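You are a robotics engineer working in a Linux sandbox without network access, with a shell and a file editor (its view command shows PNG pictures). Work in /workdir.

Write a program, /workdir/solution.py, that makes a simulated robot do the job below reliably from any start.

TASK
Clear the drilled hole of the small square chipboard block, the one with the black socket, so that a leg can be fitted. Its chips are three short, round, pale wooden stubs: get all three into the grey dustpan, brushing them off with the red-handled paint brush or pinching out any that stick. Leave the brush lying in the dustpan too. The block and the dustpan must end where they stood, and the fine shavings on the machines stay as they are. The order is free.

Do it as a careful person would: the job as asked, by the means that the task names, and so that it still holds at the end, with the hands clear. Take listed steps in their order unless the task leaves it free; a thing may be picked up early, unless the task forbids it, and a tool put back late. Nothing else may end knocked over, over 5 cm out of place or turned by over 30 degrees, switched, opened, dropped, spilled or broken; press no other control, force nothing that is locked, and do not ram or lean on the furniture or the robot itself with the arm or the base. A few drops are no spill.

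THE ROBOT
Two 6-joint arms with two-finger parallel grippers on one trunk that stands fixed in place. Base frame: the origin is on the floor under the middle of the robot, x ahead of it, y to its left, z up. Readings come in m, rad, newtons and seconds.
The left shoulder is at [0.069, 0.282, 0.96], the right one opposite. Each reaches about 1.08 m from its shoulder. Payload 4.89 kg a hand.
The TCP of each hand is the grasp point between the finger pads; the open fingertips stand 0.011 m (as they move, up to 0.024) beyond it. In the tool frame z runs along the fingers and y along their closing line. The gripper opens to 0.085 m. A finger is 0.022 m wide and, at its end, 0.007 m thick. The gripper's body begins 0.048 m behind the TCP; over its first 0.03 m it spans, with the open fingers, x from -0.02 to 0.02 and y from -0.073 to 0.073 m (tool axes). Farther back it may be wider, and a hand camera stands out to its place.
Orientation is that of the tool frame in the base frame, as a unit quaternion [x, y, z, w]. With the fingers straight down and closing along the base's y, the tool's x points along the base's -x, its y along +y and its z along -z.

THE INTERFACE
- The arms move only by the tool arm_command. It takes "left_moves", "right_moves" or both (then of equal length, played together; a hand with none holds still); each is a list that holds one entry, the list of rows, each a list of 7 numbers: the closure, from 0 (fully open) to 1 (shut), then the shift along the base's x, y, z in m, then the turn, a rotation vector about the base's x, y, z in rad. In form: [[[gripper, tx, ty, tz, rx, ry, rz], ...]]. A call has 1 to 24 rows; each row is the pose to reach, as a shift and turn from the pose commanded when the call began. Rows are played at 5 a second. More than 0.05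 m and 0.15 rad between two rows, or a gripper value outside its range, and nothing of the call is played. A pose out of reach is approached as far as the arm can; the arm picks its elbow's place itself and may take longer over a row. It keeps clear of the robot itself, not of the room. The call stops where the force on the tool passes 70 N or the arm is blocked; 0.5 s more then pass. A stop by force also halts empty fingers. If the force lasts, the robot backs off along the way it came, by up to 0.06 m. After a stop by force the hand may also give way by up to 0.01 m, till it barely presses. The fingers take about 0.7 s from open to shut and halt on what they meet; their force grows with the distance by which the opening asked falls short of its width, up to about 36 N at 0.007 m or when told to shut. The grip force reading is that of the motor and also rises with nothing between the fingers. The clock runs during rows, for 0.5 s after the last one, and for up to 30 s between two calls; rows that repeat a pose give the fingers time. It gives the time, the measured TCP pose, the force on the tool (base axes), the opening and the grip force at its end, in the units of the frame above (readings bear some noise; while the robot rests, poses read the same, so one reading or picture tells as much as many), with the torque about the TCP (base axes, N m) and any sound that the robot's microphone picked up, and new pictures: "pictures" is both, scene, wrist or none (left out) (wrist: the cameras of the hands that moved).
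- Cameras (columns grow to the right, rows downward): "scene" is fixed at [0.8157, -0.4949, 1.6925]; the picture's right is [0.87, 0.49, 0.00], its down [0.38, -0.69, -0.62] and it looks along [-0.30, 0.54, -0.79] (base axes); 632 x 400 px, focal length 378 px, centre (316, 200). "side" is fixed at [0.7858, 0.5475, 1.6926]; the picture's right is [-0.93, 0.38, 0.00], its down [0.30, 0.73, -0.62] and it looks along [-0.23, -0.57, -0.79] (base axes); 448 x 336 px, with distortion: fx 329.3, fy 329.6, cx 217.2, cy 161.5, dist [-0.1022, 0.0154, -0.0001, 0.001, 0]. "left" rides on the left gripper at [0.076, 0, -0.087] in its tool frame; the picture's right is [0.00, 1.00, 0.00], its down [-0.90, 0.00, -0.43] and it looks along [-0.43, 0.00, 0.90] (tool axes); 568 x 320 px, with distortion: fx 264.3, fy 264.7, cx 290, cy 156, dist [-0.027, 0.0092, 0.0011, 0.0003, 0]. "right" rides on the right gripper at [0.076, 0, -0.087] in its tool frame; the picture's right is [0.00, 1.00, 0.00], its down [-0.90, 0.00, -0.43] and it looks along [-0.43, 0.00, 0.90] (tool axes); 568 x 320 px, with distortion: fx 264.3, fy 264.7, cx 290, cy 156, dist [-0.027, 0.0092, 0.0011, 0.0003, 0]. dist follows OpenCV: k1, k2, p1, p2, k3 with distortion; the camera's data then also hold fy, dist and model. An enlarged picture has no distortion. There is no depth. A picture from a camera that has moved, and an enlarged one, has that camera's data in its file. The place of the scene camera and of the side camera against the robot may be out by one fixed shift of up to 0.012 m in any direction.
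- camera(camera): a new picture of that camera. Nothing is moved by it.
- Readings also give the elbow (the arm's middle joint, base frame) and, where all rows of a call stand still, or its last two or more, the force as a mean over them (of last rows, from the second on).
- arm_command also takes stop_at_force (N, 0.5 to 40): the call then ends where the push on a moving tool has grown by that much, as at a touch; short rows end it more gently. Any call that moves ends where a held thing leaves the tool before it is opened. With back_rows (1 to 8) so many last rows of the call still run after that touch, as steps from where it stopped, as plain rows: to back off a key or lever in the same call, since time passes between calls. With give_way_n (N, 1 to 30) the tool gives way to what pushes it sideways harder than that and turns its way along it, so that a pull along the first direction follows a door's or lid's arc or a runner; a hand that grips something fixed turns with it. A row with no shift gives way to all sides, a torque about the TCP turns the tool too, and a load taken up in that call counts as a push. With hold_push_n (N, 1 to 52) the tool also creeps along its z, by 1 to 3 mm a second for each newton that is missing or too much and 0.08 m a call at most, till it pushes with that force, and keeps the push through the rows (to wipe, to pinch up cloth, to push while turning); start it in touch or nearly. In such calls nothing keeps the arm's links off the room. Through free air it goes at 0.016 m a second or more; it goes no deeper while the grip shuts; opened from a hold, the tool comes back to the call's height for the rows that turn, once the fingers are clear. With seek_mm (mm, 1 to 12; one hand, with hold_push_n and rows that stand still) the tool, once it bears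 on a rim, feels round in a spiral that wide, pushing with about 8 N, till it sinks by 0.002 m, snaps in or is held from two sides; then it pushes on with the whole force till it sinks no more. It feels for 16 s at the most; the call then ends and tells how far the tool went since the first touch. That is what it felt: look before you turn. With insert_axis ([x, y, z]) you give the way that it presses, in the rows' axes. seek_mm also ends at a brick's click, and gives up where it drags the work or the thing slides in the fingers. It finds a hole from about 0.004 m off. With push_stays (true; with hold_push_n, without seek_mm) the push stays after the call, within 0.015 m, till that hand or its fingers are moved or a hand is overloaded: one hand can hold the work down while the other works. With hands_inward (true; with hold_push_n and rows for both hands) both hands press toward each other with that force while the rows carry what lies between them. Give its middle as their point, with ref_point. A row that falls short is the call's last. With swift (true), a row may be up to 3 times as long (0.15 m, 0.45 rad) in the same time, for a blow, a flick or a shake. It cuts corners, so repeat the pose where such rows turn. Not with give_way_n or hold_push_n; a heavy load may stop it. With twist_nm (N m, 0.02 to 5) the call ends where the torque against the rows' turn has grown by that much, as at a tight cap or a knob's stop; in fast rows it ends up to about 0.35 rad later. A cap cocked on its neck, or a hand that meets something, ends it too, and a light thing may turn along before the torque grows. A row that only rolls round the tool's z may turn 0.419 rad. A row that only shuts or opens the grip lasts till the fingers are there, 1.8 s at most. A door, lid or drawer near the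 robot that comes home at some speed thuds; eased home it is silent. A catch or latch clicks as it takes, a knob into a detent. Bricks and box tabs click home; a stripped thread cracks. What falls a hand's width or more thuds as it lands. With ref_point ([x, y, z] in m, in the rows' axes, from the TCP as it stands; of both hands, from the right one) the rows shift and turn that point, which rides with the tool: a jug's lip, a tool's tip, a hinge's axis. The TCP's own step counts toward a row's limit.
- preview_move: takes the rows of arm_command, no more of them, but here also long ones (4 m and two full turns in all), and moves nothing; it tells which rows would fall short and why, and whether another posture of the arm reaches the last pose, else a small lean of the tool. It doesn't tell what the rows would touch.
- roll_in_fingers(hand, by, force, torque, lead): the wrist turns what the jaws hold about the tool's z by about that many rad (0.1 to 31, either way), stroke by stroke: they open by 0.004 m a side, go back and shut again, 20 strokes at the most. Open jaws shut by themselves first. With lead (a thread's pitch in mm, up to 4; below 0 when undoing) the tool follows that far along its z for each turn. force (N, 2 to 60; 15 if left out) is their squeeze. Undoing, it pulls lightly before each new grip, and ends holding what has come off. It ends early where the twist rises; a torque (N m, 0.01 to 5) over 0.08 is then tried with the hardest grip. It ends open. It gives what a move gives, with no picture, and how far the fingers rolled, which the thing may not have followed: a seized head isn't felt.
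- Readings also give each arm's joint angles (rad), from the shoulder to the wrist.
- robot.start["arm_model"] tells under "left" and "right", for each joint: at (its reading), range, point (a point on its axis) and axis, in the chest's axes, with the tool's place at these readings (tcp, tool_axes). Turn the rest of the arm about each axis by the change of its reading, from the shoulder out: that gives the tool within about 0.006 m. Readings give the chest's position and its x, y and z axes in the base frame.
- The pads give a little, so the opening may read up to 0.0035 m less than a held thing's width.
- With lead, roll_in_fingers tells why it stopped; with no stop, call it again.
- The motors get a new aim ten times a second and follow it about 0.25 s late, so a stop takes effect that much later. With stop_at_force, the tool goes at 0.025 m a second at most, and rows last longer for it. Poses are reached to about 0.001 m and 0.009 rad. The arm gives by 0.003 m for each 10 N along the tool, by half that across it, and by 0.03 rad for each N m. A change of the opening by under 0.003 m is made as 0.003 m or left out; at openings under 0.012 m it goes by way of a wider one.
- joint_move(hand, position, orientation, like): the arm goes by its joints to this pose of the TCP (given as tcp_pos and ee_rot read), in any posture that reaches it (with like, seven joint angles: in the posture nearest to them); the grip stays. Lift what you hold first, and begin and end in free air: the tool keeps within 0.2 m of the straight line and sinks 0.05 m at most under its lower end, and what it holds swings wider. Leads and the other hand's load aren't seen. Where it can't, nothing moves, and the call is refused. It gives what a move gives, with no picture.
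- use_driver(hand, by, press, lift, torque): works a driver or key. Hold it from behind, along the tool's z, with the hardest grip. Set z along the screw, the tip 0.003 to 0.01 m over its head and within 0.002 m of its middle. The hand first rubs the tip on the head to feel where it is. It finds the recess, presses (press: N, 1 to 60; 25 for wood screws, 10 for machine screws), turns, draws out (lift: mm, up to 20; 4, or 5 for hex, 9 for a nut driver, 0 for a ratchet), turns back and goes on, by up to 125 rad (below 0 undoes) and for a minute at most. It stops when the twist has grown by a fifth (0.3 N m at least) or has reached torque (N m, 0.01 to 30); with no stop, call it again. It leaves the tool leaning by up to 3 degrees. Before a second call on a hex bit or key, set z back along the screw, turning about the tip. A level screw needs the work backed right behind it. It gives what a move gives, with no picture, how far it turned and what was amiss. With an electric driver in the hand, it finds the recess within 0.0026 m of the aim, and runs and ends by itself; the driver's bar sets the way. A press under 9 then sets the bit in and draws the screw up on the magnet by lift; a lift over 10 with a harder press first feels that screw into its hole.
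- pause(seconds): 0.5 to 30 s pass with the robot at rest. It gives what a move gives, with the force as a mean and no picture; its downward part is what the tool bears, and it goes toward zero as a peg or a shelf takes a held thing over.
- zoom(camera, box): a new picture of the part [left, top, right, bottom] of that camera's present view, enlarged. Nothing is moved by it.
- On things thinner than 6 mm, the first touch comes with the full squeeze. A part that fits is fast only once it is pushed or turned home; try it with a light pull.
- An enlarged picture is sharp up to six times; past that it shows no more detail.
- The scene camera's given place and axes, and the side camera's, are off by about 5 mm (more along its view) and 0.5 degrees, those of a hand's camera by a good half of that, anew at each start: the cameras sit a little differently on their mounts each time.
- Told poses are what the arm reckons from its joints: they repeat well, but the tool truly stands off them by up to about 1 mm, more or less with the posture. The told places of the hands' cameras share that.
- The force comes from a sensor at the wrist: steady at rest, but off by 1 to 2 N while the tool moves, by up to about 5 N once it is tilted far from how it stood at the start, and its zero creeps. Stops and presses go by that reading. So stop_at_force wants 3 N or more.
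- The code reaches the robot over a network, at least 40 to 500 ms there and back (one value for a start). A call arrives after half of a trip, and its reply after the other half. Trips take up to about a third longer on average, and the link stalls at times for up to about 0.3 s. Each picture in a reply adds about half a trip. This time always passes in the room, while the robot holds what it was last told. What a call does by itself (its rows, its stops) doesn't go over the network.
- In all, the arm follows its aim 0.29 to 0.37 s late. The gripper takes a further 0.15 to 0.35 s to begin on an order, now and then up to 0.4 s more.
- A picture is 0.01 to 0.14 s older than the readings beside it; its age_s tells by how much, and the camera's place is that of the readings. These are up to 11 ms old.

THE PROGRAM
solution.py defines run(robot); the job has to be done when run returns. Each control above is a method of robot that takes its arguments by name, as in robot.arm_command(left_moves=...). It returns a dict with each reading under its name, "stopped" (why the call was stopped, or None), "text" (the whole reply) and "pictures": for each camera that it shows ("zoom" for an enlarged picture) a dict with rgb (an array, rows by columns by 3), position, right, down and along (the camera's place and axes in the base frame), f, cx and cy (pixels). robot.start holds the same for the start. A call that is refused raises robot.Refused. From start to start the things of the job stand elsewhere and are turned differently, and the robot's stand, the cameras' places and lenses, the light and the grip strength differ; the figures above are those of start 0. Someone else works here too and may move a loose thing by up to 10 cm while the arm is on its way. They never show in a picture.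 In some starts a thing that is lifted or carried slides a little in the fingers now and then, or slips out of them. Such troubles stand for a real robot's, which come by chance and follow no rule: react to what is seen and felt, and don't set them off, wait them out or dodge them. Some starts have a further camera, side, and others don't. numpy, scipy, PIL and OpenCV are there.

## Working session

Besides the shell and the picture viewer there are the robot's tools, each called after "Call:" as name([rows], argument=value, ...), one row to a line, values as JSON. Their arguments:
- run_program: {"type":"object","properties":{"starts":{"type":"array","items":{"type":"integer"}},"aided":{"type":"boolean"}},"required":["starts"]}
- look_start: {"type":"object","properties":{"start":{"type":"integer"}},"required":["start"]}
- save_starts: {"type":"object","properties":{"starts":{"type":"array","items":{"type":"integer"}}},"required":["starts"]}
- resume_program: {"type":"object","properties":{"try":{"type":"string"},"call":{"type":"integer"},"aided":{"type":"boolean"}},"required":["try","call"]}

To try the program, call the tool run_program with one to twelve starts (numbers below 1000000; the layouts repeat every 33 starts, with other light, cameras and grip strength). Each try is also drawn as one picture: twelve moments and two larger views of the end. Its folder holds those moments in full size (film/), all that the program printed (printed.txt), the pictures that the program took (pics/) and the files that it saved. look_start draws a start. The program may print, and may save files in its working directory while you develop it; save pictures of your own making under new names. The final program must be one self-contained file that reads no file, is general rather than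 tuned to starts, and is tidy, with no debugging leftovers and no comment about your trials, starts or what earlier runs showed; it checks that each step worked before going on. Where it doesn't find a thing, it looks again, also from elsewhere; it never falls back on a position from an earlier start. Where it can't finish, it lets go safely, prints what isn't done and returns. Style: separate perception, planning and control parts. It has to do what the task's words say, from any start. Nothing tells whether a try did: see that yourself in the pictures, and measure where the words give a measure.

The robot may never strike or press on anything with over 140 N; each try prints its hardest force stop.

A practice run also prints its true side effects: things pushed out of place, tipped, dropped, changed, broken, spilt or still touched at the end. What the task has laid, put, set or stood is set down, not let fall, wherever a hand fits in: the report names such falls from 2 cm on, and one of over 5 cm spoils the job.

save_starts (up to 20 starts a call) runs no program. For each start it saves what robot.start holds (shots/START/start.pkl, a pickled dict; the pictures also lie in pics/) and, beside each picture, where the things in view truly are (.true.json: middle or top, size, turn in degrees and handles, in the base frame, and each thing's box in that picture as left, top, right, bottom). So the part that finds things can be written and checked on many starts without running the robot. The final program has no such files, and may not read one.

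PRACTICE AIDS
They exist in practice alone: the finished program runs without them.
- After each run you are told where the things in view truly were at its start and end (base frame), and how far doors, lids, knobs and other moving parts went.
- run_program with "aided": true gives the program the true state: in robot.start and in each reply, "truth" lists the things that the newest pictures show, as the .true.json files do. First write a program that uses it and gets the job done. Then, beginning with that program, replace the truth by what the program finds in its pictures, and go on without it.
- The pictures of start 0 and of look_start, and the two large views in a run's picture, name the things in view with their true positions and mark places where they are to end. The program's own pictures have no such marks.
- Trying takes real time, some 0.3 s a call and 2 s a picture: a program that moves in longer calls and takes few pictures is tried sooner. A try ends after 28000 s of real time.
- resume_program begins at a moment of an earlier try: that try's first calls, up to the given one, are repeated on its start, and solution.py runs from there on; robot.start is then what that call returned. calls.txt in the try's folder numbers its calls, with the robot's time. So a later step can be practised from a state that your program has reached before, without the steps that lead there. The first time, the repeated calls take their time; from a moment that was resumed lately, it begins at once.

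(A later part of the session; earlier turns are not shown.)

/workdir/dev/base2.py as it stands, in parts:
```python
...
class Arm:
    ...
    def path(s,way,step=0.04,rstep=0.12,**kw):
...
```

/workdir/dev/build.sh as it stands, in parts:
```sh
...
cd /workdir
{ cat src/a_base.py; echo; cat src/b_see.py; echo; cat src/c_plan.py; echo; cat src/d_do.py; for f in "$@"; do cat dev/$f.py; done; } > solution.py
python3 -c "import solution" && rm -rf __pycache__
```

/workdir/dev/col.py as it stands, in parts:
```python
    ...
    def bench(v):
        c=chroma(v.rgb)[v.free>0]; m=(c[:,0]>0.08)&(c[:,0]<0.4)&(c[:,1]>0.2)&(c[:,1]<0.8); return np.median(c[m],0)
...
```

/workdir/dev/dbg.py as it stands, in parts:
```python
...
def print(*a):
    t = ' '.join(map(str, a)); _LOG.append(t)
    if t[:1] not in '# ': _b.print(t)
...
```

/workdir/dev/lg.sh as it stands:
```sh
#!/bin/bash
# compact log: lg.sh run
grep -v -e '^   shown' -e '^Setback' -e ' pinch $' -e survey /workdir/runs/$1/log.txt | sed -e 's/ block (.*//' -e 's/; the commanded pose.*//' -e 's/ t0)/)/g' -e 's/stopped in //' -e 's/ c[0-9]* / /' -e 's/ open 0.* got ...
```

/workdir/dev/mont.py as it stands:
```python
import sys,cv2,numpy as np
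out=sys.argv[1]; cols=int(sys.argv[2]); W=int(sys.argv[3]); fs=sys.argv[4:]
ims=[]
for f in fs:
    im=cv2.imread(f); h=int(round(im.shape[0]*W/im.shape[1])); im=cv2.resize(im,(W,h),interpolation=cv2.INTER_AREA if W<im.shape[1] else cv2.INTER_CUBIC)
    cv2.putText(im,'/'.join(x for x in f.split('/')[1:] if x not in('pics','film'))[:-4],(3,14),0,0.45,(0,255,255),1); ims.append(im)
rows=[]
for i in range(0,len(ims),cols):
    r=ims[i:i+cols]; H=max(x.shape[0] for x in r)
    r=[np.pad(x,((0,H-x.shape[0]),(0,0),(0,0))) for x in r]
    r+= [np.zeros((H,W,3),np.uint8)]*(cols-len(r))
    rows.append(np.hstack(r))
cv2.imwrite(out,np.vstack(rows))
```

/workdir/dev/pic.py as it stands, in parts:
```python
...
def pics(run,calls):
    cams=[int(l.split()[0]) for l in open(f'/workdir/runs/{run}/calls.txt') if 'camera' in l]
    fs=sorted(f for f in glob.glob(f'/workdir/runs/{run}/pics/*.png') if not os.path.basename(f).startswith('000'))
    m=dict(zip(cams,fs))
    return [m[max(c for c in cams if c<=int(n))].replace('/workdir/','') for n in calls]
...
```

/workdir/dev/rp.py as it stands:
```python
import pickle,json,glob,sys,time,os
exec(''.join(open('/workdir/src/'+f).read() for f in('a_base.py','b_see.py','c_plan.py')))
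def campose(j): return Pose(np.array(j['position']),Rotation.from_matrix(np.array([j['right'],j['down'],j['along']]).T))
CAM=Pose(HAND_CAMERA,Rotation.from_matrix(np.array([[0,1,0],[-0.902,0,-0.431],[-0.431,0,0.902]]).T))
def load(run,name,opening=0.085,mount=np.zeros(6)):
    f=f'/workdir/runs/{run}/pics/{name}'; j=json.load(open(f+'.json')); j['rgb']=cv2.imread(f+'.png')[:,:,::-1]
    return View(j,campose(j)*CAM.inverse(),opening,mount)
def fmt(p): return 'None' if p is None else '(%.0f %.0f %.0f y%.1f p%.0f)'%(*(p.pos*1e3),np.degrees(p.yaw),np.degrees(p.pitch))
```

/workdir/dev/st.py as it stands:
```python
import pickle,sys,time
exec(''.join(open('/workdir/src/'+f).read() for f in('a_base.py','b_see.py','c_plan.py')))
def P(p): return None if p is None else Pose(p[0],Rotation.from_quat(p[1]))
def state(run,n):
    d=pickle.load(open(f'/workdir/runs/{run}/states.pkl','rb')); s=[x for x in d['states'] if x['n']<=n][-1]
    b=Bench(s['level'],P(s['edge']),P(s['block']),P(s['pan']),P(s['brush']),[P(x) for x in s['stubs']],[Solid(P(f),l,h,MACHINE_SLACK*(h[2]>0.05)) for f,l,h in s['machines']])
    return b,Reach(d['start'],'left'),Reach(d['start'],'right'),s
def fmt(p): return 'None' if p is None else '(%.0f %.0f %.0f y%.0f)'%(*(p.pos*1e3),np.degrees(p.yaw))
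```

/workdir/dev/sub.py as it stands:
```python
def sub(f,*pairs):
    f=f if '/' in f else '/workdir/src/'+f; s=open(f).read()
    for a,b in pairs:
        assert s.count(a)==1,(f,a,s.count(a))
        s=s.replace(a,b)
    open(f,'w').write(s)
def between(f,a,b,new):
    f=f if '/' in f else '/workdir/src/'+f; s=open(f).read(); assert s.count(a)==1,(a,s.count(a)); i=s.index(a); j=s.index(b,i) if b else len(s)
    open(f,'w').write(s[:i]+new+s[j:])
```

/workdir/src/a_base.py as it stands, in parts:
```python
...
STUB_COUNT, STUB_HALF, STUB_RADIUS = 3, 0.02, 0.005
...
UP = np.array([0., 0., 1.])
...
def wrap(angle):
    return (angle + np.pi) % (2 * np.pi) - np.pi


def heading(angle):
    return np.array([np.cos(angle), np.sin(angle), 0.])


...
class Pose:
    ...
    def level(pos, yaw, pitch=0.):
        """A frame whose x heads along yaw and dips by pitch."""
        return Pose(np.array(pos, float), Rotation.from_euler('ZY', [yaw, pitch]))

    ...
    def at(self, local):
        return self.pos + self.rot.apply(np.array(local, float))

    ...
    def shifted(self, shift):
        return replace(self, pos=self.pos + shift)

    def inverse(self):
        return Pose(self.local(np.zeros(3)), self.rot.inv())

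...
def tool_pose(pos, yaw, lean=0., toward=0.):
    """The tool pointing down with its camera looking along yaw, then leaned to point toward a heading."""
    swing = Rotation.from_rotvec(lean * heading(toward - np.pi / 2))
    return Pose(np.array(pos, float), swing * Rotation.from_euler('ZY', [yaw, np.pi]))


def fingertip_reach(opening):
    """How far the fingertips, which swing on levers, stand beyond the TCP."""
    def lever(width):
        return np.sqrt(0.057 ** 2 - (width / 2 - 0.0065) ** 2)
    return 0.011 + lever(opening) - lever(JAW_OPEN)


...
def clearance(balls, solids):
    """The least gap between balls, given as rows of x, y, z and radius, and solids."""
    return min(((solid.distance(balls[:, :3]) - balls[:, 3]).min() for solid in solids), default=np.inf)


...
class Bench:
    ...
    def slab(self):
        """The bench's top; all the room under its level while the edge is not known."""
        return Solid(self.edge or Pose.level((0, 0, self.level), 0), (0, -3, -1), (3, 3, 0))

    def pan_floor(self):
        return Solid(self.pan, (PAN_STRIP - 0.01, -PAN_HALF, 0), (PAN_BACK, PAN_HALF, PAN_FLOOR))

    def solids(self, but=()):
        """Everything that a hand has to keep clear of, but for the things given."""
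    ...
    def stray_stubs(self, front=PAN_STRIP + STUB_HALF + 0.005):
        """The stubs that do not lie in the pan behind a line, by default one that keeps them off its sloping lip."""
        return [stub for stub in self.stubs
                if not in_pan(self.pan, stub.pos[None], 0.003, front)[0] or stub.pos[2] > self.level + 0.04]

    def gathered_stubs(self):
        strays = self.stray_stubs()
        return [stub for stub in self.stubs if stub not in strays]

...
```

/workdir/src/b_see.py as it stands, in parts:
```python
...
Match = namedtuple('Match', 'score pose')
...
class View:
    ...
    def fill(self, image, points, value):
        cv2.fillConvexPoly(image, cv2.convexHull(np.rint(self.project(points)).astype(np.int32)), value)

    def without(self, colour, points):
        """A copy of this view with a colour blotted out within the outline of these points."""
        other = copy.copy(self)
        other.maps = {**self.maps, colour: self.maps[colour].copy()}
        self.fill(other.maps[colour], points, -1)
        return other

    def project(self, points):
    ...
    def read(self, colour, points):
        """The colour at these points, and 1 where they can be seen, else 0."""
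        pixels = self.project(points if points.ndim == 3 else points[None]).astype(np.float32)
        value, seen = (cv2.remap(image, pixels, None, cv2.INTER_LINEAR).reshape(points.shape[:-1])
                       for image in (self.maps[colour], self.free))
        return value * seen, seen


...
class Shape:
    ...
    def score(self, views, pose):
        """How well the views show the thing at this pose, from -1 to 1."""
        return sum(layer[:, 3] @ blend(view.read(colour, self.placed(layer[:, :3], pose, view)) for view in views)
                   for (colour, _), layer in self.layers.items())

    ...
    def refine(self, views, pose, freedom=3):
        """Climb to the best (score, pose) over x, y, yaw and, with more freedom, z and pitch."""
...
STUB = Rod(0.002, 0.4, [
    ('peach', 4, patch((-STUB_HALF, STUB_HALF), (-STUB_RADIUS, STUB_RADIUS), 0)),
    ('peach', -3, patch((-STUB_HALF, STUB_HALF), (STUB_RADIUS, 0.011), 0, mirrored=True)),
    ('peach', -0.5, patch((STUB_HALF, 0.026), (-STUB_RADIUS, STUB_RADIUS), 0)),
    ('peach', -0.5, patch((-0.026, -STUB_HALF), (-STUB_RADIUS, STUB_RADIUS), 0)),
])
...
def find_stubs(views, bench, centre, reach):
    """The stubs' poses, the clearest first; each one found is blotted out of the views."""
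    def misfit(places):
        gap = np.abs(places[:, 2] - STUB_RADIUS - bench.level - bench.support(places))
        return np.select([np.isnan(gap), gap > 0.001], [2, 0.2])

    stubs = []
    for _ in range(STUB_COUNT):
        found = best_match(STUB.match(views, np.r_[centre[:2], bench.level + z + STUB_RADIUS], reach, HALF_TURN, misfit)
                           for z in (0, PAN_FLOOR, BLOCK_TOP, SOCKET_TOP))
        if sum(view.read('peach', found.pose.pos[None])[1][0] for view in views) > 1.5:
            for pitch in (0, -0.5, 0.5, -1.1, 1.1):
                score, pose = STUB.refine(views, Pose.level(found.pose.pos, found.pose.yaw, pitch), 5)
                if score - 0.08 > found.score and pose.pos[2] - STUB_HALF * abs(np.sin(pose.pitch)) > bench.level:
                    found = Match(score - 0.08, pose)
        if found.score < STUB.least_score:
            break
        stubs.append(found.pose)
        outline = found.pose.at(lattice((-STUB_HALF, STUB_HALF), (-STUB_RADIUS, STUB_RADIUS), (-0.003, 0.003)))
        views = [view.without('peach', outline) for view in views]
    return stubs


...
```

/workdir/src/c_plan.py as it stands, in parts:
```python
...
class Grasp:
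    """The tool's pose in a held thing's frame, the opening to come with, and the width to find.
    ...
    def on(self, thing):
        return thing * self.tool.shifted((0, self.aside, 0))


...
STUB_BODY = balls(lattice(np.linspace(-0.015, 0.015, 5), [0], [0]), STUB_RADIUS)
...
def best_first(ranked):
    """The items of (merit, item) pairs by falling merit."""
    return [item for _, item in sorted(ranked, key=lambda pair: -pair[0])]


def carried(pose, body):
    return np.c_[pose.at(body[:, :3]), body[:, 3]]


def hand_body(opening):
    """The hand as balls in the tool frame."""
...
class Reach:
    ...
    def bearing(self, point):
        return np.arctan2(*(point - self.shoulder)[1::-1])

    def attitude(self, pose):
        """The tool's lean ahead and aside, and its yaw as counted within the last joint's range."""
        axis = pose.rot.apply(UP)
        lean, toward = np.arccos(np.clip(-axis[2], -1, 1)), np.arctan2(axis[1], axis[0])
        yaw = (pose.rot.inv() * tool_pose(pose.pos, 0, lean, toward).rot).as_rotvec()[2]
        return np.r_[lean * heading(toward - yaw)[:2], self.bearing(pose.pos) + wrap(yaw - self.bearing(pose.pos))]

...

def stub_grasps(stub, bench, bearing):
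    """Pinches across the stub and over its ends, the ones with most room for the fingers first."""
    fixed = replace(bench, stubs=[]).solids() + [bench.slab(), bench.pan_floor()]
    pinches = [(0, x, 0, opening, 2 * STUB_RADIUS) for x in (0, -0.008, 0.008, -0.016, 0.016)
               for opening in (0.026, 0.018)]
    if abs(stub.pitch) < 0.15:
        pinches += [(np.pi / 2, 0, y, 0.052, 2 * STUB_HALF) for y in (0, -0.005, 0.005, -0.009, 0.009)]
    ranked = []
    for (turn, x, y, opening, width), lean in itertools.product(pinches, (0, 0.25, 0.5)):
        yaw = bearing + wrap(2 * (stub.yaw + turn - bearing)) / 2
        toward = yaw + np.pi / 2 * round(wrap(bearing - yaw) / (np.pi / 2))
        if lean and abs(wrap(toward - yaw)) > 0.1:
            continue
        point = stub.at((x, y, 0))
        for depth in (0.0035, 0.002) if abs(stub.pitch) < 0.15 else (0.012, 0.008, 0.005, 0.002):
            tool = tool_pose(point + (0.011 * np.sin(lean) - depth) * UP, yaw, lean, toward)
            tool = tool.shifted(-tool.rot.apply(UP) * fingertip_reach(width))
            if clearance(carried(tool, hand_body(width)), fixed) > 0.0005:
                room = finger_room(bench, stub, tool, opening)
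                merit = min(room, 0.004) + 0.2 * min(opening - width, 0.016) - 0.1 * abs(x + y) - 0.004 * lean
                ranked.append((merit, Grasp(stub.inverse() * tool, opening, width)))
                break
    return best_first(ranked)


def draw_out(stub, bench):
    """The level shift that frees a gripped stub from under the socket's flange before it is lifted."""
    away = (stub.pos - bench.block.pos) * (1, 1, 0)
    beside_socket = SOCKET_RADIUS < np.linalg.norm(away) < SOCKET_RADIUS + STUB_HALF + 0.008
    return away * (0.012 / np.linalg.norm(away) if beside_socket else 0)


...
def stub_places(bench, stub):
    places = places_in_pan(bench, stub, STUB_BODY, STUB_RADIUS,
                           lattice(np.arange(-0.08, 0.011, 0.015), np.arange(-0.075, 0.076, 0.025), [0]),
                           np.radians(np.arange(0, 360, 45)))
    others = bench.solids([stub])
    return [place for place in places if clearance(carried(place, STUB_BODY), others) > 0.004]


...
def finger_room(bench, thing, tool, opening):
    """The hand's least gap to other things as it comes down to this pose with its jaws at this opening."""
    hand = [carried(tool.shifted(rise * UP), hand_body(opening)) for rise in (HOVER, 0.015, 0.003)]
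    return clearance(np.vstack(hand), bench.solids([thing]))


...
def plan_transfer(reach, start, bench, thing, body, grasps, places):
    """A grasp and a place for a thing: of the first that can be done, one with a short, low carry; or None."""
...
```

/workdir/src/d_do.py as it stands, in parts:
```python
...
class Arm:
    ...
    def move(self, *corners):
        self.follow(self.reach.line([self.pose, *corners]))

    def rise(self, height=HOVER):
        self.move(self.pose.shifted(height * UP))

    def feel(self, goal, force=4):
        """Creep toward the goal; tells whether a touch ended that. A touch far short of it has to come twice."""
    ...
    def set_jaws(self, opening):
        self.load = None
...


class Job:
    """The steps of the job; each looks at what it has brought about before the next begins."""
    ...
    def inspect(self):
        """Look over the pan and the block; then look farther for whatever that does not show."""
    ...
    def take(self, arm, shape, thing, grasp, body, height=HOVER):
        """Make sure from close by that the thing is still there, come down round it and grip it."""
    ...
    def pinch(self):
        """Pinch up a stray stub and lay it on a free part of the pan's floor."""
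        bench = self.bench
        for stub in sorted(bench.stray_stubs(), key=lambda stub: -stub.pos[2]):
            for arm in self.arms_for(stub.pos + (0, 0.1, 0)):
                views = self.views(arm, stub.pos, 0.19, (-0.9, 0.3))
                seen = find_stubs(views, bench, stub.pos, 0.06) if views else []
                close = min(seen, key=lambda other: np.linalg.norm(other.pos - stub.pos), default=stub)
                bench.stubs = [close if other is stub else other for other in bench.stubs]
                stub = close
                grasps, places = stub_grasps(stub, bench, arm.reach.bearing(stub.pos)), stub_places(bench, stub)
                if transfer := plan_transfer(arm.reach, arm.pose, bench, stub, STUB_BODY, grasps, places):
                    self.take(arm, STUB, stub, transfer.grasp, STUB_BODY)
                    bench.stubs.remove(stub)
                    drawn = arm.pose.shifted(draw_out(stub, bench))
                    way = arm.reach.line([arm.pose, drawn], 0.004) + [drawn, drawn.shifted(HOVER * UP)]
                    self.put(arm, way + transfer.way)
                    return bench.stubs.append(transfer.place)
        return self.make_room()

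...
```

```bash
cd /workdir; for s in 24 11 16; do echo == $s; dev/lg.sh 029_start$s 200 | sed -n '/ sweep/,$p' | sed -e 's/inspect pan.*brush/inspect brush/' ; done
```

```text
== 24
#75 t162 sweep 
#84 t175 inspect brush (702 163 904 y140) T(703 164 913 y140 t4)
      (666 93 909 y97)(720 277 922 y89)(721 300 938 y94) T(721 295 939 y-88)(720 276 923 y-90)(668 95 908 y-83 t46)
#89 t190 take left at [29. -0. 25.] got 0.0517
#91 t195 tip_error err -3.5
#96 t207 put (681 183 960 y-40 p-160)
#96 t207 sweep 
#105 t220 inspect brush (702 163 904 y140) T(703 165 913 y140 t4)
      (719 277 922 y90)(666 93 909 y97)(691 54 909 y-1) T(691 55 908 y-180 t46)(720 276 923 y-90)(668 95 908 y-83 t46)
#114 t241 take left at [ 0.  0. 20.] got 0.0097
#118 t248 put (714 97 960 y-45 p180)
#127 t262 inspect brush (702 164 904 y140) T(703 165 913 y140 t4)
      (666 93 909 y97)(712 95 909 y135)(691 54 909 y-0) T(691 55 908 y-180 t46)(713 98 909 y-45)(668 95 908 y-83 t46)
#132 t277 take left at [72.  0. 45.] got 0.0216
#146 t310 inspect brush (663 -41 904 y-36) T(663 -42 913 y-37 t4)
      (645 25 909 y134)(691 27 909 y97)(668 68 909 y0) T(668 66 908 y0 t46)(646 24 909 y135)(692 26 908 y97 t46)
The stubs and the brush lie in the dustpan.
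== 11
#79 t175 sweep 
#89 t192 inspect brush (734 191 905 y40) T(734 191 912 y40 t3)
      (729 356 926 y95 p-18)(766 345 943 y41 p57)(770 316 923 y90) T(767 330 938 y-90 t16)(770 317 923 y-90)(730 357 923 y-90)
#98 t214 take left at [-6.  0. 10.] got 0.0099
#105 t226 put (778 160 950 y0 p149)
#114 t238 inspect brush (721 191 905 y40) T(722 191 912 y40 t3)
      (786 160 910 y1)(774 317 923 y94)(728 356 928 y93 p-15) T(786 160 909 y-180)(775 317 923 y-87 t46)(730 357 923 y-90)
#123 t259 take left at [ 0.  0. 19.] got 0.0399
#127 t268 put (746 130 959 y-90 p180)
#136 t282 inspect brush (722 191 905 y39) T(722 191 912 y40 t3)
      (746 130 910 y1)(787 160 910 y1)(775 317 923 y94) T(786 160 909 y-180)(775 317 923 y-87 t46)(746 130 908 y-179)
#145 t304 take left at [ 0.  0. 20.] got 0.0099
#149 t312 put (647 190 961 y-135 p180)
#159 t328 inspect brush (722 191 905 y39) T(722 191 912 y40 t3)
      (647 191 910 y45)(746 130 910 y1)(786 160 910 y1) T(786 160 909 y-180)(648 191 909 y-135 t46)(746 130 908 y-179)
#164 t345 take left at [72.  0. 45.] got 0.0217
#178 t380 inspect brush (720 22 905 y-139) T(719 22 912 y-140 t3)
      (656 52 910 y1)(801 26 910 y47)(696 83 910 y1) T(657 51 909 y1)(801 25 909 y47 t46)(696 83 908 y1)
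The stubs and the brush lie in the dustpan.
== 16
#75 t169 sweep 
#85 t186 inspect brush (751 109 906 y40) T(753 109 912 y40 t3)
      (787 38 911 y74)(818 238 924 y90)(819 262 943 y49 p54) T(822 251 937 y-90 t14)(820 240 923 y-90)(788 36 908 y-106)
#105 make_room FAILED no stub can be pinched
#105 pinch FAILED no stub can be pinched
#114 t259 inspect brush (751 109 906 y40) T(753 109 912 y40 t3)
      (787 37 911 y74)(821 264 940 y46 p57)(818 238 924 y91) T(822 251 937 y-90 t14)(820 240 923 y-90)(788 36 908 y-106)
#133 make_room FAILED no stub can be pinched
#133 pinch FAILED no stub can be pinched
#142 t332 inspect brush (751 109 906 y40) T(753 109 912 y40 t3)
      (787 38 911 y73)(822 265 938 y43 p59)(818 238 924 y90) T(822 251 937 y-90 t14)(820 240 923 y-90)(788 36 908 y-106)
#147 t349 take left at [72.  0. 45.] got 0.0218
#161 t384 inspect brush (771 -55 906 y-138) T(773 -56 912 y-138 t3)
      (731 14 911 y77)(828 251 924 y85)(818 238 924 y95) T(822 251 937 y-90 t14)(820 240 923 y-90)(732 16 908 y76)
#170 t406 take left at [-3.  0. 12.] got 0.0099
#177 t417 put (767 2 952 y91 p168)
#186 t430 inspect brush (772 -57 906 y-138) T(773 -58 912 y-138 t3)
      (732 13 911 y77)(766 6 911 y92)(814 239 924 y90) T(767 8 908 y-89)(816 240 923 y-89 t46)(733 15 908 y76)
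#195 t453 take left at [ 0.  0. 20.] got 0.0099
#199 t461 put (693 -28 961 y-44 p180)
#208 t476 inspect brush (772 -57 906 y-138) T(773 -58 912 y-138 t3)
      (693 -28 911 y137)(732 13 911 y77)(766 6 911 y92) T(767 8 908 y-89)(692 -26 909 y-44 t45)(733 15 908 y76)
The stubs and the brush lie in the dustpan.
```

```bash
cd /workdir; ls runs/029_start16/pics | grep png | sed -n 22,40p | tr '\n' ' '; grep camera runs/029_start16/calls.txt | awk '{printf $1" "}' | cut -c1-140; echo; cat dev/pic.py
```

```text
079_left.png 083_left.png 102_left.png 104_left.png 106_left.png 109_left.png 111_left.png 114_left.png 119_right.png 121_right.png 125_left.png 127_left.png 131_right.png 133_right.png 137_left.png 139_left.png 141_left.png 143_left.png 146_left.png 2 4 6 8 10 19 21 23 26 36 38 40 42 45 55 57 59 61 64 79 81 83 85 87 89 93 95 98 100 103 105 108 110 112 114 116 118 121 123 126 128 131 133 

import sys,glob,os
# dev/pic.py run call... -> picture files of these camera calls (by order)
def pics(run,calls):
    cams=[int(l.split()[0]) for l in open(f'/workdir/runs/{run}/calls.txt') if 'camera' in l]
    fs=sorted(f for f in glob.glob(f'/workdir/runs/{run}/pics/*.png') if not os.path.basename(f).startswith('000'))
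    m=dict(zip(cams,fs))
    return [m[max(c for c in cams if c<=int(n))].replace('/workdir/','') for n in calls]
if __name__=='__main__': print(*pics(sys.argv[1],sys.argv[2:]))
```

```bash
cd /workdir; cat > /tmp/t.py <<'E'
exec(open('dev/st.py').read()); exec(open('dev/rp.py').read())
sys.path.insert(0,'dev'); from pic import pics
run='029_start16'
b,L,R,s=state(run,85)
def V(calls,m): return [load(run,os.path.basename(f)[:-4],mount=m) for f in pics(run,calls)]
views=V([79,81,83,85],s['mounts'][0]); close=V([87,89],s['mounts'][0])
T=Pose.level((0.822,0.251,0.937),-np.pi/2,np.radians(14))
crops=[]
for vs in (views,close):
    print('true',STUB.score(vs,T),[ (round(m.score,2),fmt(m.pose)) for m in [STUB.refine(vs,T,5)]])
    for x in find_stubs(vs,b,b.block.pos,0.3 if vs is views else 0.1): print('  found',fmt(x),round(STUB.score(vs,x),2))
    for v in vs:
        u,w=v.project(T.pos[None])[0].astype(int); p=np.pad(v.rgb,((60,60),(60,60),(0,0)))[w+20:w+100,u+20:u+100]; q=np.pad((v.maps['peach']*127+128).astype(np.uint8),60)[w+20:w+100,u+20:u+100]
        crops.append(cv2.resize(np.vstack([p[:,:,::-1],np.dstack([q]*3)]),None,fx=2.4,fy=2.4,interpolation=cv2.INTER_CUBIC))
cv2.imwrite('/tmp/m.png',np.hstack(crops))
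E
python3 /tmp/t.py
```

```text
true 0.5645270367944615 [(np.float64(0.64), '(820 249 940 y-89.6 p14)')]
  found (787 38 911 y74.1 p-0) 0.86
  found (818 238 924 y89.6 p-0) 0.53
  found (826 266 927 y-13.2 p68) 0.69
true 0.6055872826743873 [(np.float64(0.72), '(818 251 947 y-101.5 p-14)')]
  found (818 251 947 y78.5 p14) 0.72
```

View /tmp/m.png

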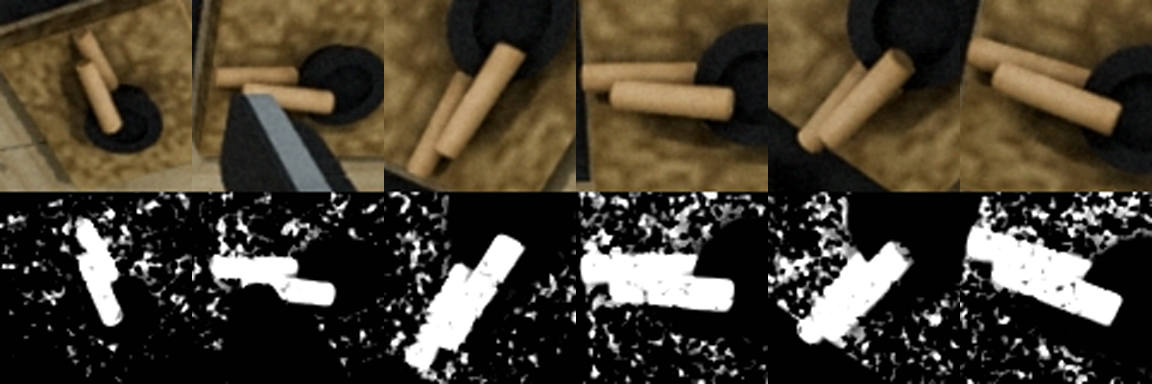

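```bash
cd /workdir; python3 - <<'E'
import sys; sys.path.insert(0,'dev')
from sub import *
sub('b_see.py',
('''                if score - 0.08 > found.score and pose.pos[2] - STUB_HALF * abs(np.sin(pose.pitch)) > bench.level:
                    found = Match(score - 0.08, pose)
''','''                slope = abs(np.sin(pose.pitch))
                score -= 0.06 + 0.14 * slope
                if score > found.score and pose.pos[2] - STUB_HALF * slope > bench.level:
                    found = Match(score, pose)
'''),
('''        """A copy of this view with a colour blotted out within the outline of these points."""''',
 '''        """A copy of this view in which a colour counts as rather absent within the outline of these points."""'''),
('self.fill(other.maps[colour], points, -1)','self.fill(other.maps[colour], points, -0.5)'))
sub('d_do.py',
('''                if transfer := plan_transfer(arm.reach, arm.pose, bench, stub, STUB_BODY, grasps, places):
''','''                without_strays = replace(bench, stubs=bench.gathered_stubs())
                if transfer := plan_transfer(arm.reach, arm.pose, without_strays, stub, STUB_BODY, grasps, places):
'''))
E
python3 /tmp/t.py
cat > dev/bore.py <<'E'

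_bso = Job.brush_stubs_off
def _drop(self):
    b, arm = self.bench, self.left
    T = max(b.stubs, key=lambda s: s.pos[2])
    g = next(g for g in stub_grasps(T, b, 0.3) if g.width < 0.02)
    self.take(arm, STUB, T, g, STUB_BODY); arm.rise()
    place = Pose.level(np.r_[b.block.pos[:2], b.level + 0.047] - 0.008 * heading(T.yaw), T.yaw, 0.95)
    arm.move((place * g.tool).shifted(0.02 * UP)); arm.feel(place * g.tool)
    arm.set_jaws(0.03); arm.move(arm.pose.shifted(-0.05 * arm.pose.rot.apply(UP))); arm.rise(0.05)
    self.inspect()
    _bso(self)
Job.brush_stubs_off = _drop
E
dev/build.sh dbg bore
```

```text
true 0.5645270367944615 [(np.float64(0.64), '(820 249 940 y-89.6 p14)')]
  found (787 38 911 y74.1 p-0) 0.86
  found (818 238 924 y89.6 p-0) 0.53
  found (820 262 943 y48.8 p54) 0.75
true 0.6055872826743873 [(np.float64(0.72), '(818 251 947 y-101.5 p-14)')]
  found (818 251 947 y78.5 p14) 0.72
```

Call:
run_program(starts=[24,28], aided=true)

```text
start 24: the program ran to its end; ended at 570 s after 275 calls; force stops 0; side effects: none; picture: runs/030_start24/film.png
truly, at the start (base frame, m): wooden dowel middle [0.72, 0.316, 0.939], turned -90.0 degrees; dustpan top [0.67, 0.006, 0.905], turned -90.0 degrees; wooden dowel middle [0.72, 0.276, 0.923], turned -90.0 degrees; wooden dowel middle [0.68, 0.316, 0.923], turned -90.0 degrees; oil brush middle [0.68, -0.219, 0.908], turned -17.0 degrees; dustpan middle [0.67, 0.044, 0.932], turned -90.0 degrees; pine filler strip middle [0.615, -0.404, 0.909], turned -93.0 degrees; leg socket middle [0.72, 0.316, 0.925], slid to 0.0 (shut 0.0, open 0.012); leg block middle [0.72, 0.316, 0.909], turned -90.0 degrees; arbor press ram middle [0.93, -0.1, 1.102], slid to -0.0 (shut 0.0, open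 0.068); arbor press lever middle [0.911, -0.154, 1.315], turned to -0.0 degrees (shut 0.0, open 70.0)
truly, at the end (base frame, m): wooden dowel middle [0.625, -0.037, 0.909], turned 92.0 degrees; dustpan top [0.669, 0.006, 0.905], turned -90.0 degrees; wooden dowel middle [0.751, 0.011, 0.909], turned 137.0 degrees; wooden dowel middle [0.688, 0.023, 0.908], turned 86.0 degrees; oil brush middle [0.675, -0.019, 0.912], turned -36.0 degrees; pine filler strip middle [0.615, -0.404, 0.909], turned -93.0 degrees; leg socket middle [0.72, 0.316, 0.925], slid to 0.0 (shut 0.0, open 0.012); leg block middle [0.72, 0.316, 0.909], turned -90.0 degrees
truly, parts that move: leg socket slides from 0 (shut) to 12 (open) mm: 0 at the start, 0 to 0 on the way, 0 at the end; arbor press ram slides from 0 (shut) to 68 (open) mm: -0 at the start, -0 to -0 on the way, -0 at the end; arbor press lever turns from 0 (shut) to 70 (open) degrees: -0 at the start, -0 to -0 on the way, -0 at the end; hinge borer switch turns from 0 (shut) to 50 (open) degrees: -0 at the start, -0 to -0 on the way, -0 at the end; hinge borer lever turns from 0 (shut) to 45 (open) degrees: -0 at the start, -0 to -0 on the way, -0 at the end; cup bit turns from 0 (shut) to 360 (open) degrees: 0 at the start, 0 to 0 on the way, 0 at the end; hinge borer head slides from 0 (shut) to 75 (open) mm: -0 at the start, -0 to -0 on the way, -0 at the end; sanding disc turns from 0 (shut) to 360 (open) degrees: 0 at the start, 0 to 0 on the way, 0 at the end
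Setback: the thing is not where it was seen.
Setback: the fingers did not get a grip.
Setback: the fingers did not get a grip.
Setback: the fingers did not get a grip.
Setback: the fingers did not get a grip.
Setback: the fingers did not get a grip.
The stubs and the brush lie in the dustpan.

start 28: the program ran to its end; ended at 372 s after 169 calls; force stops 0; side effects: none; picture: runs/030_start28/film.png
truly, at the start (base frame, m): wooden dowel middle [0.72, 0.347, 0.939], turned -90.0 degrees; dustpan top [0.67, 0.037, 0.905], turned -90.0 degrees; wooden dowel middle [0.72, 0.307, 0.923], turned -90.0 degrees; wooden dowel middle [0.68, 0.347, 0.923], turned -90.0 degrees; oil brush middle [0.654, -0.17, 0.908], turned -4.0 degrees; leg socket middle [0.72, 0.347, 0.925], slid to 0.0 (shut 0.0, open 0.012); leg block middle [0.72, 0.347, 0.909], turned -90.0 degrees; dustpan middle [0.67, 0.075, 0.932], turned -90.0 degrees
truly, at the end (base frame, m): wooden dowel middle [0.725, 0.046, 0.909], turned 91.0 degrees; dustpan top [0.671, 0.041, 0.905], turned -90.0 degrees; wooden dowel middle [0.671, 0.057, 0.909], turned 90.0 degrees; wooden dowel middle [0.618, 0.084, 0.908], turned 106.0 degrees; oil brush middle [0.681, -0.005, 0.913], turned -35.0 degrees; leg socket middle [0.726, 0.344, 0.925], slid to 0.0 (shut 0.0, open 0.012); leg block middle [0.726, 0.344, 0.909], turned -89.0 degrees; pine filler strip middle [0.615, -0.373, 0.909], turned -93.0 degrees
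truly, parts that move: leg socket slides from 0 (shut) to 12 (open) mm: 0 at the start, 0 to 0 on the way, 0 at the end; hinge borer switch turns from 0 (shut) to 50 (open) degrees: -0 at the start, -0 to -0 on the way, -0 at the end; arbor press ram slides from 0 (shut) to 68 (open) mm: -0 at the start, -0 to -0 on the way, -0 at the end; cup bit turns from 0 (shut) to 360 (open) degrees: 0 at the start, 0 to 0 on the way, 0 at the end; sanding disc turns from 0 (shut) to 360 (open) degrees: 0 at the start, 0 to 0 on the way, 0 at the end; arbor press lever turns from 0 (shut) to 70 (open) degrees: -0 at the start, -0 to -0 on the way, -0 at the end; disc sander switch turns from 0 (shut) to 50 (open) degrees: -0 at the start, -0 to -0 on the way, -0 at the end; hinge borer head slides from 0 (shut) to 75 (open) mm: -0 at the start, -0 to -0 on the way, -0 at the end
The stubs and the brush lie in the dustpan.
```

```bash
cd /workdir; for s in 24 28; do echo == $s; dev/lg.sh 030_start$s 200 | sed -e 's/inspect pan.*brush/inspect brush/' | grep -v -e 'pinch FAILED' -e widths -e 'inspect brush' | head -36; done
```

```text
== 24
#29 t56 take left at [ 0.  0. 20.] got 0.0097
      (678 317 923 y90)(719 275 923 y92)(726 283 936 y106 p-20) T(729 283 932 y-69 t30)(720 276 923 y-90)(680 316 923 y-90)
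#56 t106 take right at [-35.   0.  26.] got 0.0240
#60 t112 put (645 -0 960 y-45 p180)
      (678 316 923 y90)(718 275 923 y92)(726 283 936 y106 p-20) T(729 283 932 y-69 t30)(720 276 923 y-90)(680 316 923 y-90)
#74 t143 take left at [72.  0. 45.] got 0.0216
      (679 318 923 y90)(719 276 923 y92)(727 283 935 y107 p-24) T(729 283 932 y-69 t30)(720 276 923 y-90)(680 316 923 y-90)
#93 t187 take left at [29. -0. 25.] got 0.0517
#95 t192 tip_error err -3.2
#100 t204 put (672 162 960 y-40 p-160)
#100 t204 sweep 
      (675 98 910 y85)(719 276 923 y92)(728 284 935 y108 p-24) T(729 283 932 y-69 t30)(720 276 923 y-90)(677 100 908 y-95 t90)
#116 take FAILED the thing is not where it was seen
      (675 98 910 y85)(719 276 923 y92)(727 283 935 y108 p-25) T(729 283 932 y-69 t30)(720 276 923 y-90)(677 100 908 y-95 t90)
#133 take FAILED the fingers did not get a grip
      (675 98 910 y85)(719 276 923 y92)(728 284 935 y106 p-22) T(729 283 932 y-69 t30)(720 276 923 y-90)(677 100 908 y-95 t90)
#150 take FAILED the fingers did not get a grip
      (675 98 910 y85)(719 277 923 y92)(727 284 935 y107 p-22) T(729 283 932 y-69 t30)(720 276 923 y-90)(677 100 908 y-95 t90)
#167 take FAILED the fingers did not get a grip
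      (675 98 910 y85)(719 276 923 y91)(727 284 935 y108 p-24) T(729 283 932 y-69 t30)(720 276 923 y-90)(677 100 908 y-95 t90)
#184 take FAILED the fingers did not get a grip
      (675 98 910 y86)(719 276 923 y92)(728 284 935 y107 p-23) T(729 283 932 y-69 t29)(720 276 923 y-90)(677 100 908 y-95 t90)
#201 take FAILED the fingers did not get a grip
      (675 98 910 y85)(719 276 923 y91)(728 283 934 y107 p-23) T(729 283 932 y-69 t29)(720 276 923 y-90)(677 100 908 y-95 t90)
#220 t450 take left at [22. -0. 21.] got 0.0099
#224 t456 put (745 180 961 y-90 p164)
      (745 157 910 y89)(675 98 910 y85)(720 276 923 y90) T(746 158 909 y-90)(720 276 923 y-90)(677 100 908 y-95 t90)
#242 t493 take left at [-16.   0.  20.] got 0.0099
#246 t500 put (631 102 960 y-45 p180)
      (745 157 910 y89)(675 98 910 y85)(616 114 910 y134) T(746 158 909 y-90)(618 115 909 y-45)(677 100 908 y-95 t90)
#260 t530 take left at [72.  0. 45.] got 0.0216
      (624 -37 910 y93)(687 25 910 y85)(751 11 910 y137) T(625 -37 909 y92)(751 11 909 y137)(688 23 908 y86 t90)
The stubs and the brush lie in the dustpan.
== 28
#29 t60 take left at [ 0.  0. 20.] got 0.0096
      (679 348 924 y90)(731 319 935 y97 p-24)(720 306 924 y92) T(730 319 934 y-78 t35)(720 307 923 y-90)(680 347 923 y-90)
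#50 t102 take right at [-35.   0.  26.] got 0.0240
#54 t108 put (645 30 962 y-45 p180)
      (679 346 924 y90)(736 319 924 y83)(720 305 924 y92) T(730 319 934 y-78 t35)(720 307 923 y-90)(680 347 923 y-90)
#68 t141 take left at [72.  0. 45.] got 0.0216
      (736 320 924 y86)(720 306 924 y92)(679 347 924 y91) T(730 319 934 y-78 t35)(720 307 923 y-90)(680 347 923 y-90)
#87 t189 take left at [29. -0. 25.] got 0.0516
#89 t194 tip_error err -2.8
#94 t206 put (631 217 961 y-40 p-160)
#94 t206 sweep 
      (706 104 911 y105)(723 305 924 y92)(745 307 924 y90) T(741 306 931 y-80 t24)(723 306 923 y-90)(707 106 908 y-75 t45)
#114 t246 take left at [ 0.  0. 20.] got 0.0096
#118 t253 put (654 130 961 y-91 p180)
      (706 104 911 y105)(653 132 911 y90)(751 306 924 y96) T(751 306 923 y-84 t46)(654 134 909 y-91)(707 106 908 y-75 t45)
#136 t290 take left at [ 0.  0. 20.] got 0.0100
#140 t297 put (603 145 961 y-90 p180)
      (653 132 911 y90)(602 146 911 y91)(706 104 911 y106) T(603 147 909 y-90 t46)(654 134 909 y-91)(707 106 908 y-75 t45)
#154 t329 take left at [72.  0. 45.] got 0.0216
      (616 85 911 y106)(671 58 911 y89)(724 46 911 y92) T(725 46 909 y91 t46)(671 57 909 y90)(618 84 908 y106 t45)
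The stubs and the brush lie in the dustpan.
```

```bash
cd /workdir; grep -A1 'take FAILED' runs/030_start24/log.txt | grep widths; python3 dev/mont.py /tmp/m.png 3 380 $(python3 dev/pic.py 030_start24 127 133 150 167 184 220)
```

```text
    widths [0.0847, 0.0847, 0.026] short by 8.0
    widths [0.0851, 0.0851, 0.026] short by 7.9
    widths [0.0847, 0.0847, 0.026] short by 7.7
    widths [0.0851, 0.0851, 0.0255] short by 8.1
    widths [0.0851, 0.0851, 0.0255] short by 7.9
```

View /tmp/m.png

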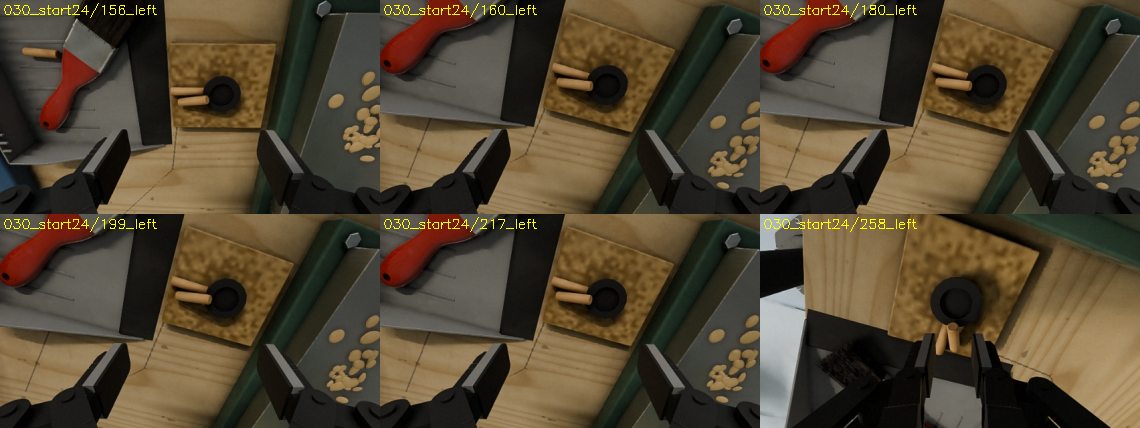

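```bash
cd /workdir; python3 - <<'E'
import sys; sys.path.insert(0,'dev')
from sub import *
between('c_plan.py','def stub_grasps(','def draw_out(','''def stub_grasps(stub, bench, bearing):
    """Pinches across the stub and over its ends, the ones with most room for the fingers first."""
    fixed = replace(bench, stubs=[]).solids() + [bench.slab(), bench.pan_floor()]
    pinches = [(0, x, 0, opening, 2 * STUB_RADIUS) for x in (0, -0.008, 0.008, -0.016, 0.016)
               for opening in (0.026, 0.018)]
    depths = (0.012, 0.008, 0.005, 0.002)
    if abs(stub.pitch) < 0.15:
        pinches += [(np.pi / 2, 0, y, 0.052, 2 * STUB_HALF) for y in (0, -0.005, 0.005, -0.009, 0.009)]
        depths = (0.0035, 0.002)
    ranked = []
    for (turn, x, y, opening, width), lean, depth in itertools.product(pinches, (0, 0.25, 0.5), depths):
        yaw = bearing + wrap(2 * (stub.yaw + turn - bearing)) / 2
        tool = tool_pose(stub.at((x, y, 0)) + (0.011 * np.sin(lean) - depth) * UP, yaw, lean, yaw)
        tool = tool.shifted(-tool.rot.apply(UP) * fingertip_reach(width))
        if clearance(carried(tool, hand_body(width)), fixed) > 0.0005:
            merit = (min(finger_room(bench, stub, tool, opening), 0.004) + 0.2 * min(opening - width, 0.016)
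                     + 0.3 * min(depth, 0.008) - 0.1 * abs(x + y) - 0.004 * lean)
            ranked.append((merit, Grasp(stub.inverse() * tool, opening, width)))
    return best_first(ranked)


''')
E
cat > /tmp/t.py <<'E'
exec(open('dev/st.py').read())
for run,n in (('030_start24',127),('028_start2',86),('028_start14',86),('027_start6',86),('029_start11',114)):
    b,L,R,s=state(run,n)
    for stub in sorted(b.stray_stubs(),key=lambda s:-s.pos[2])[:1]:
        t0=time.time(); gs=stub_grasps(stub,b,L.bearing(stub.pos)); t=plan_transfer(L,P(s['left']),replace(b,stubs=b.gathered_stubs()),stub,STUB_BODY,gs,stub_places(b,stub))
        g=t.grasp; print(run,fmt(stub),round(np.degrees(stub.pitch)),len(gs),'rank',gs.index(g),np.round(g.tool.pos*1e3,1),g.opening,np.round(L.attitude(g.on(stub)),2),'room %.1f'%(1e3*finger_room(b,stub,g.on(stub),g.opening)),'way',len(t.way),'%.1fs'%(time.time()-t0))
E
python3 /tmp/t.py; dev/build.sh dbg
```

```text
030_start24 (727 283 935 y108) -25 66 rank 0 [ 6.6  0.  14.3] 0.026 [ 0.   -0.   -1.25] room 2.8 way 5 2.4s
028_start2 (819 246 939 y90) 0 90 rank 0 [ 0.   0.  20.3] 0.026 [ 0.    0.   -1.57] room 4.9 way 7 1.9s
028_start14 (821 259 923 y90) 0 36 rank 0 [ 0.   0.  20.3] 0.026 [ 0.   -0.   -1.56] room 4.9 way 6 1.8s
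027_start6 (719 347 923 y90) 0 48 rank 0 [ 0.   0.  20.3] 0.026 [ 0.   -0.    1.57] room 4.9 way 7 1.9s
029_start11 (728 356 928 y93) -15 78 rank 0 [13.5  0.  21.1] 0.026 [0.   0.   1.63] room 2.6 way 6 2.1s
```

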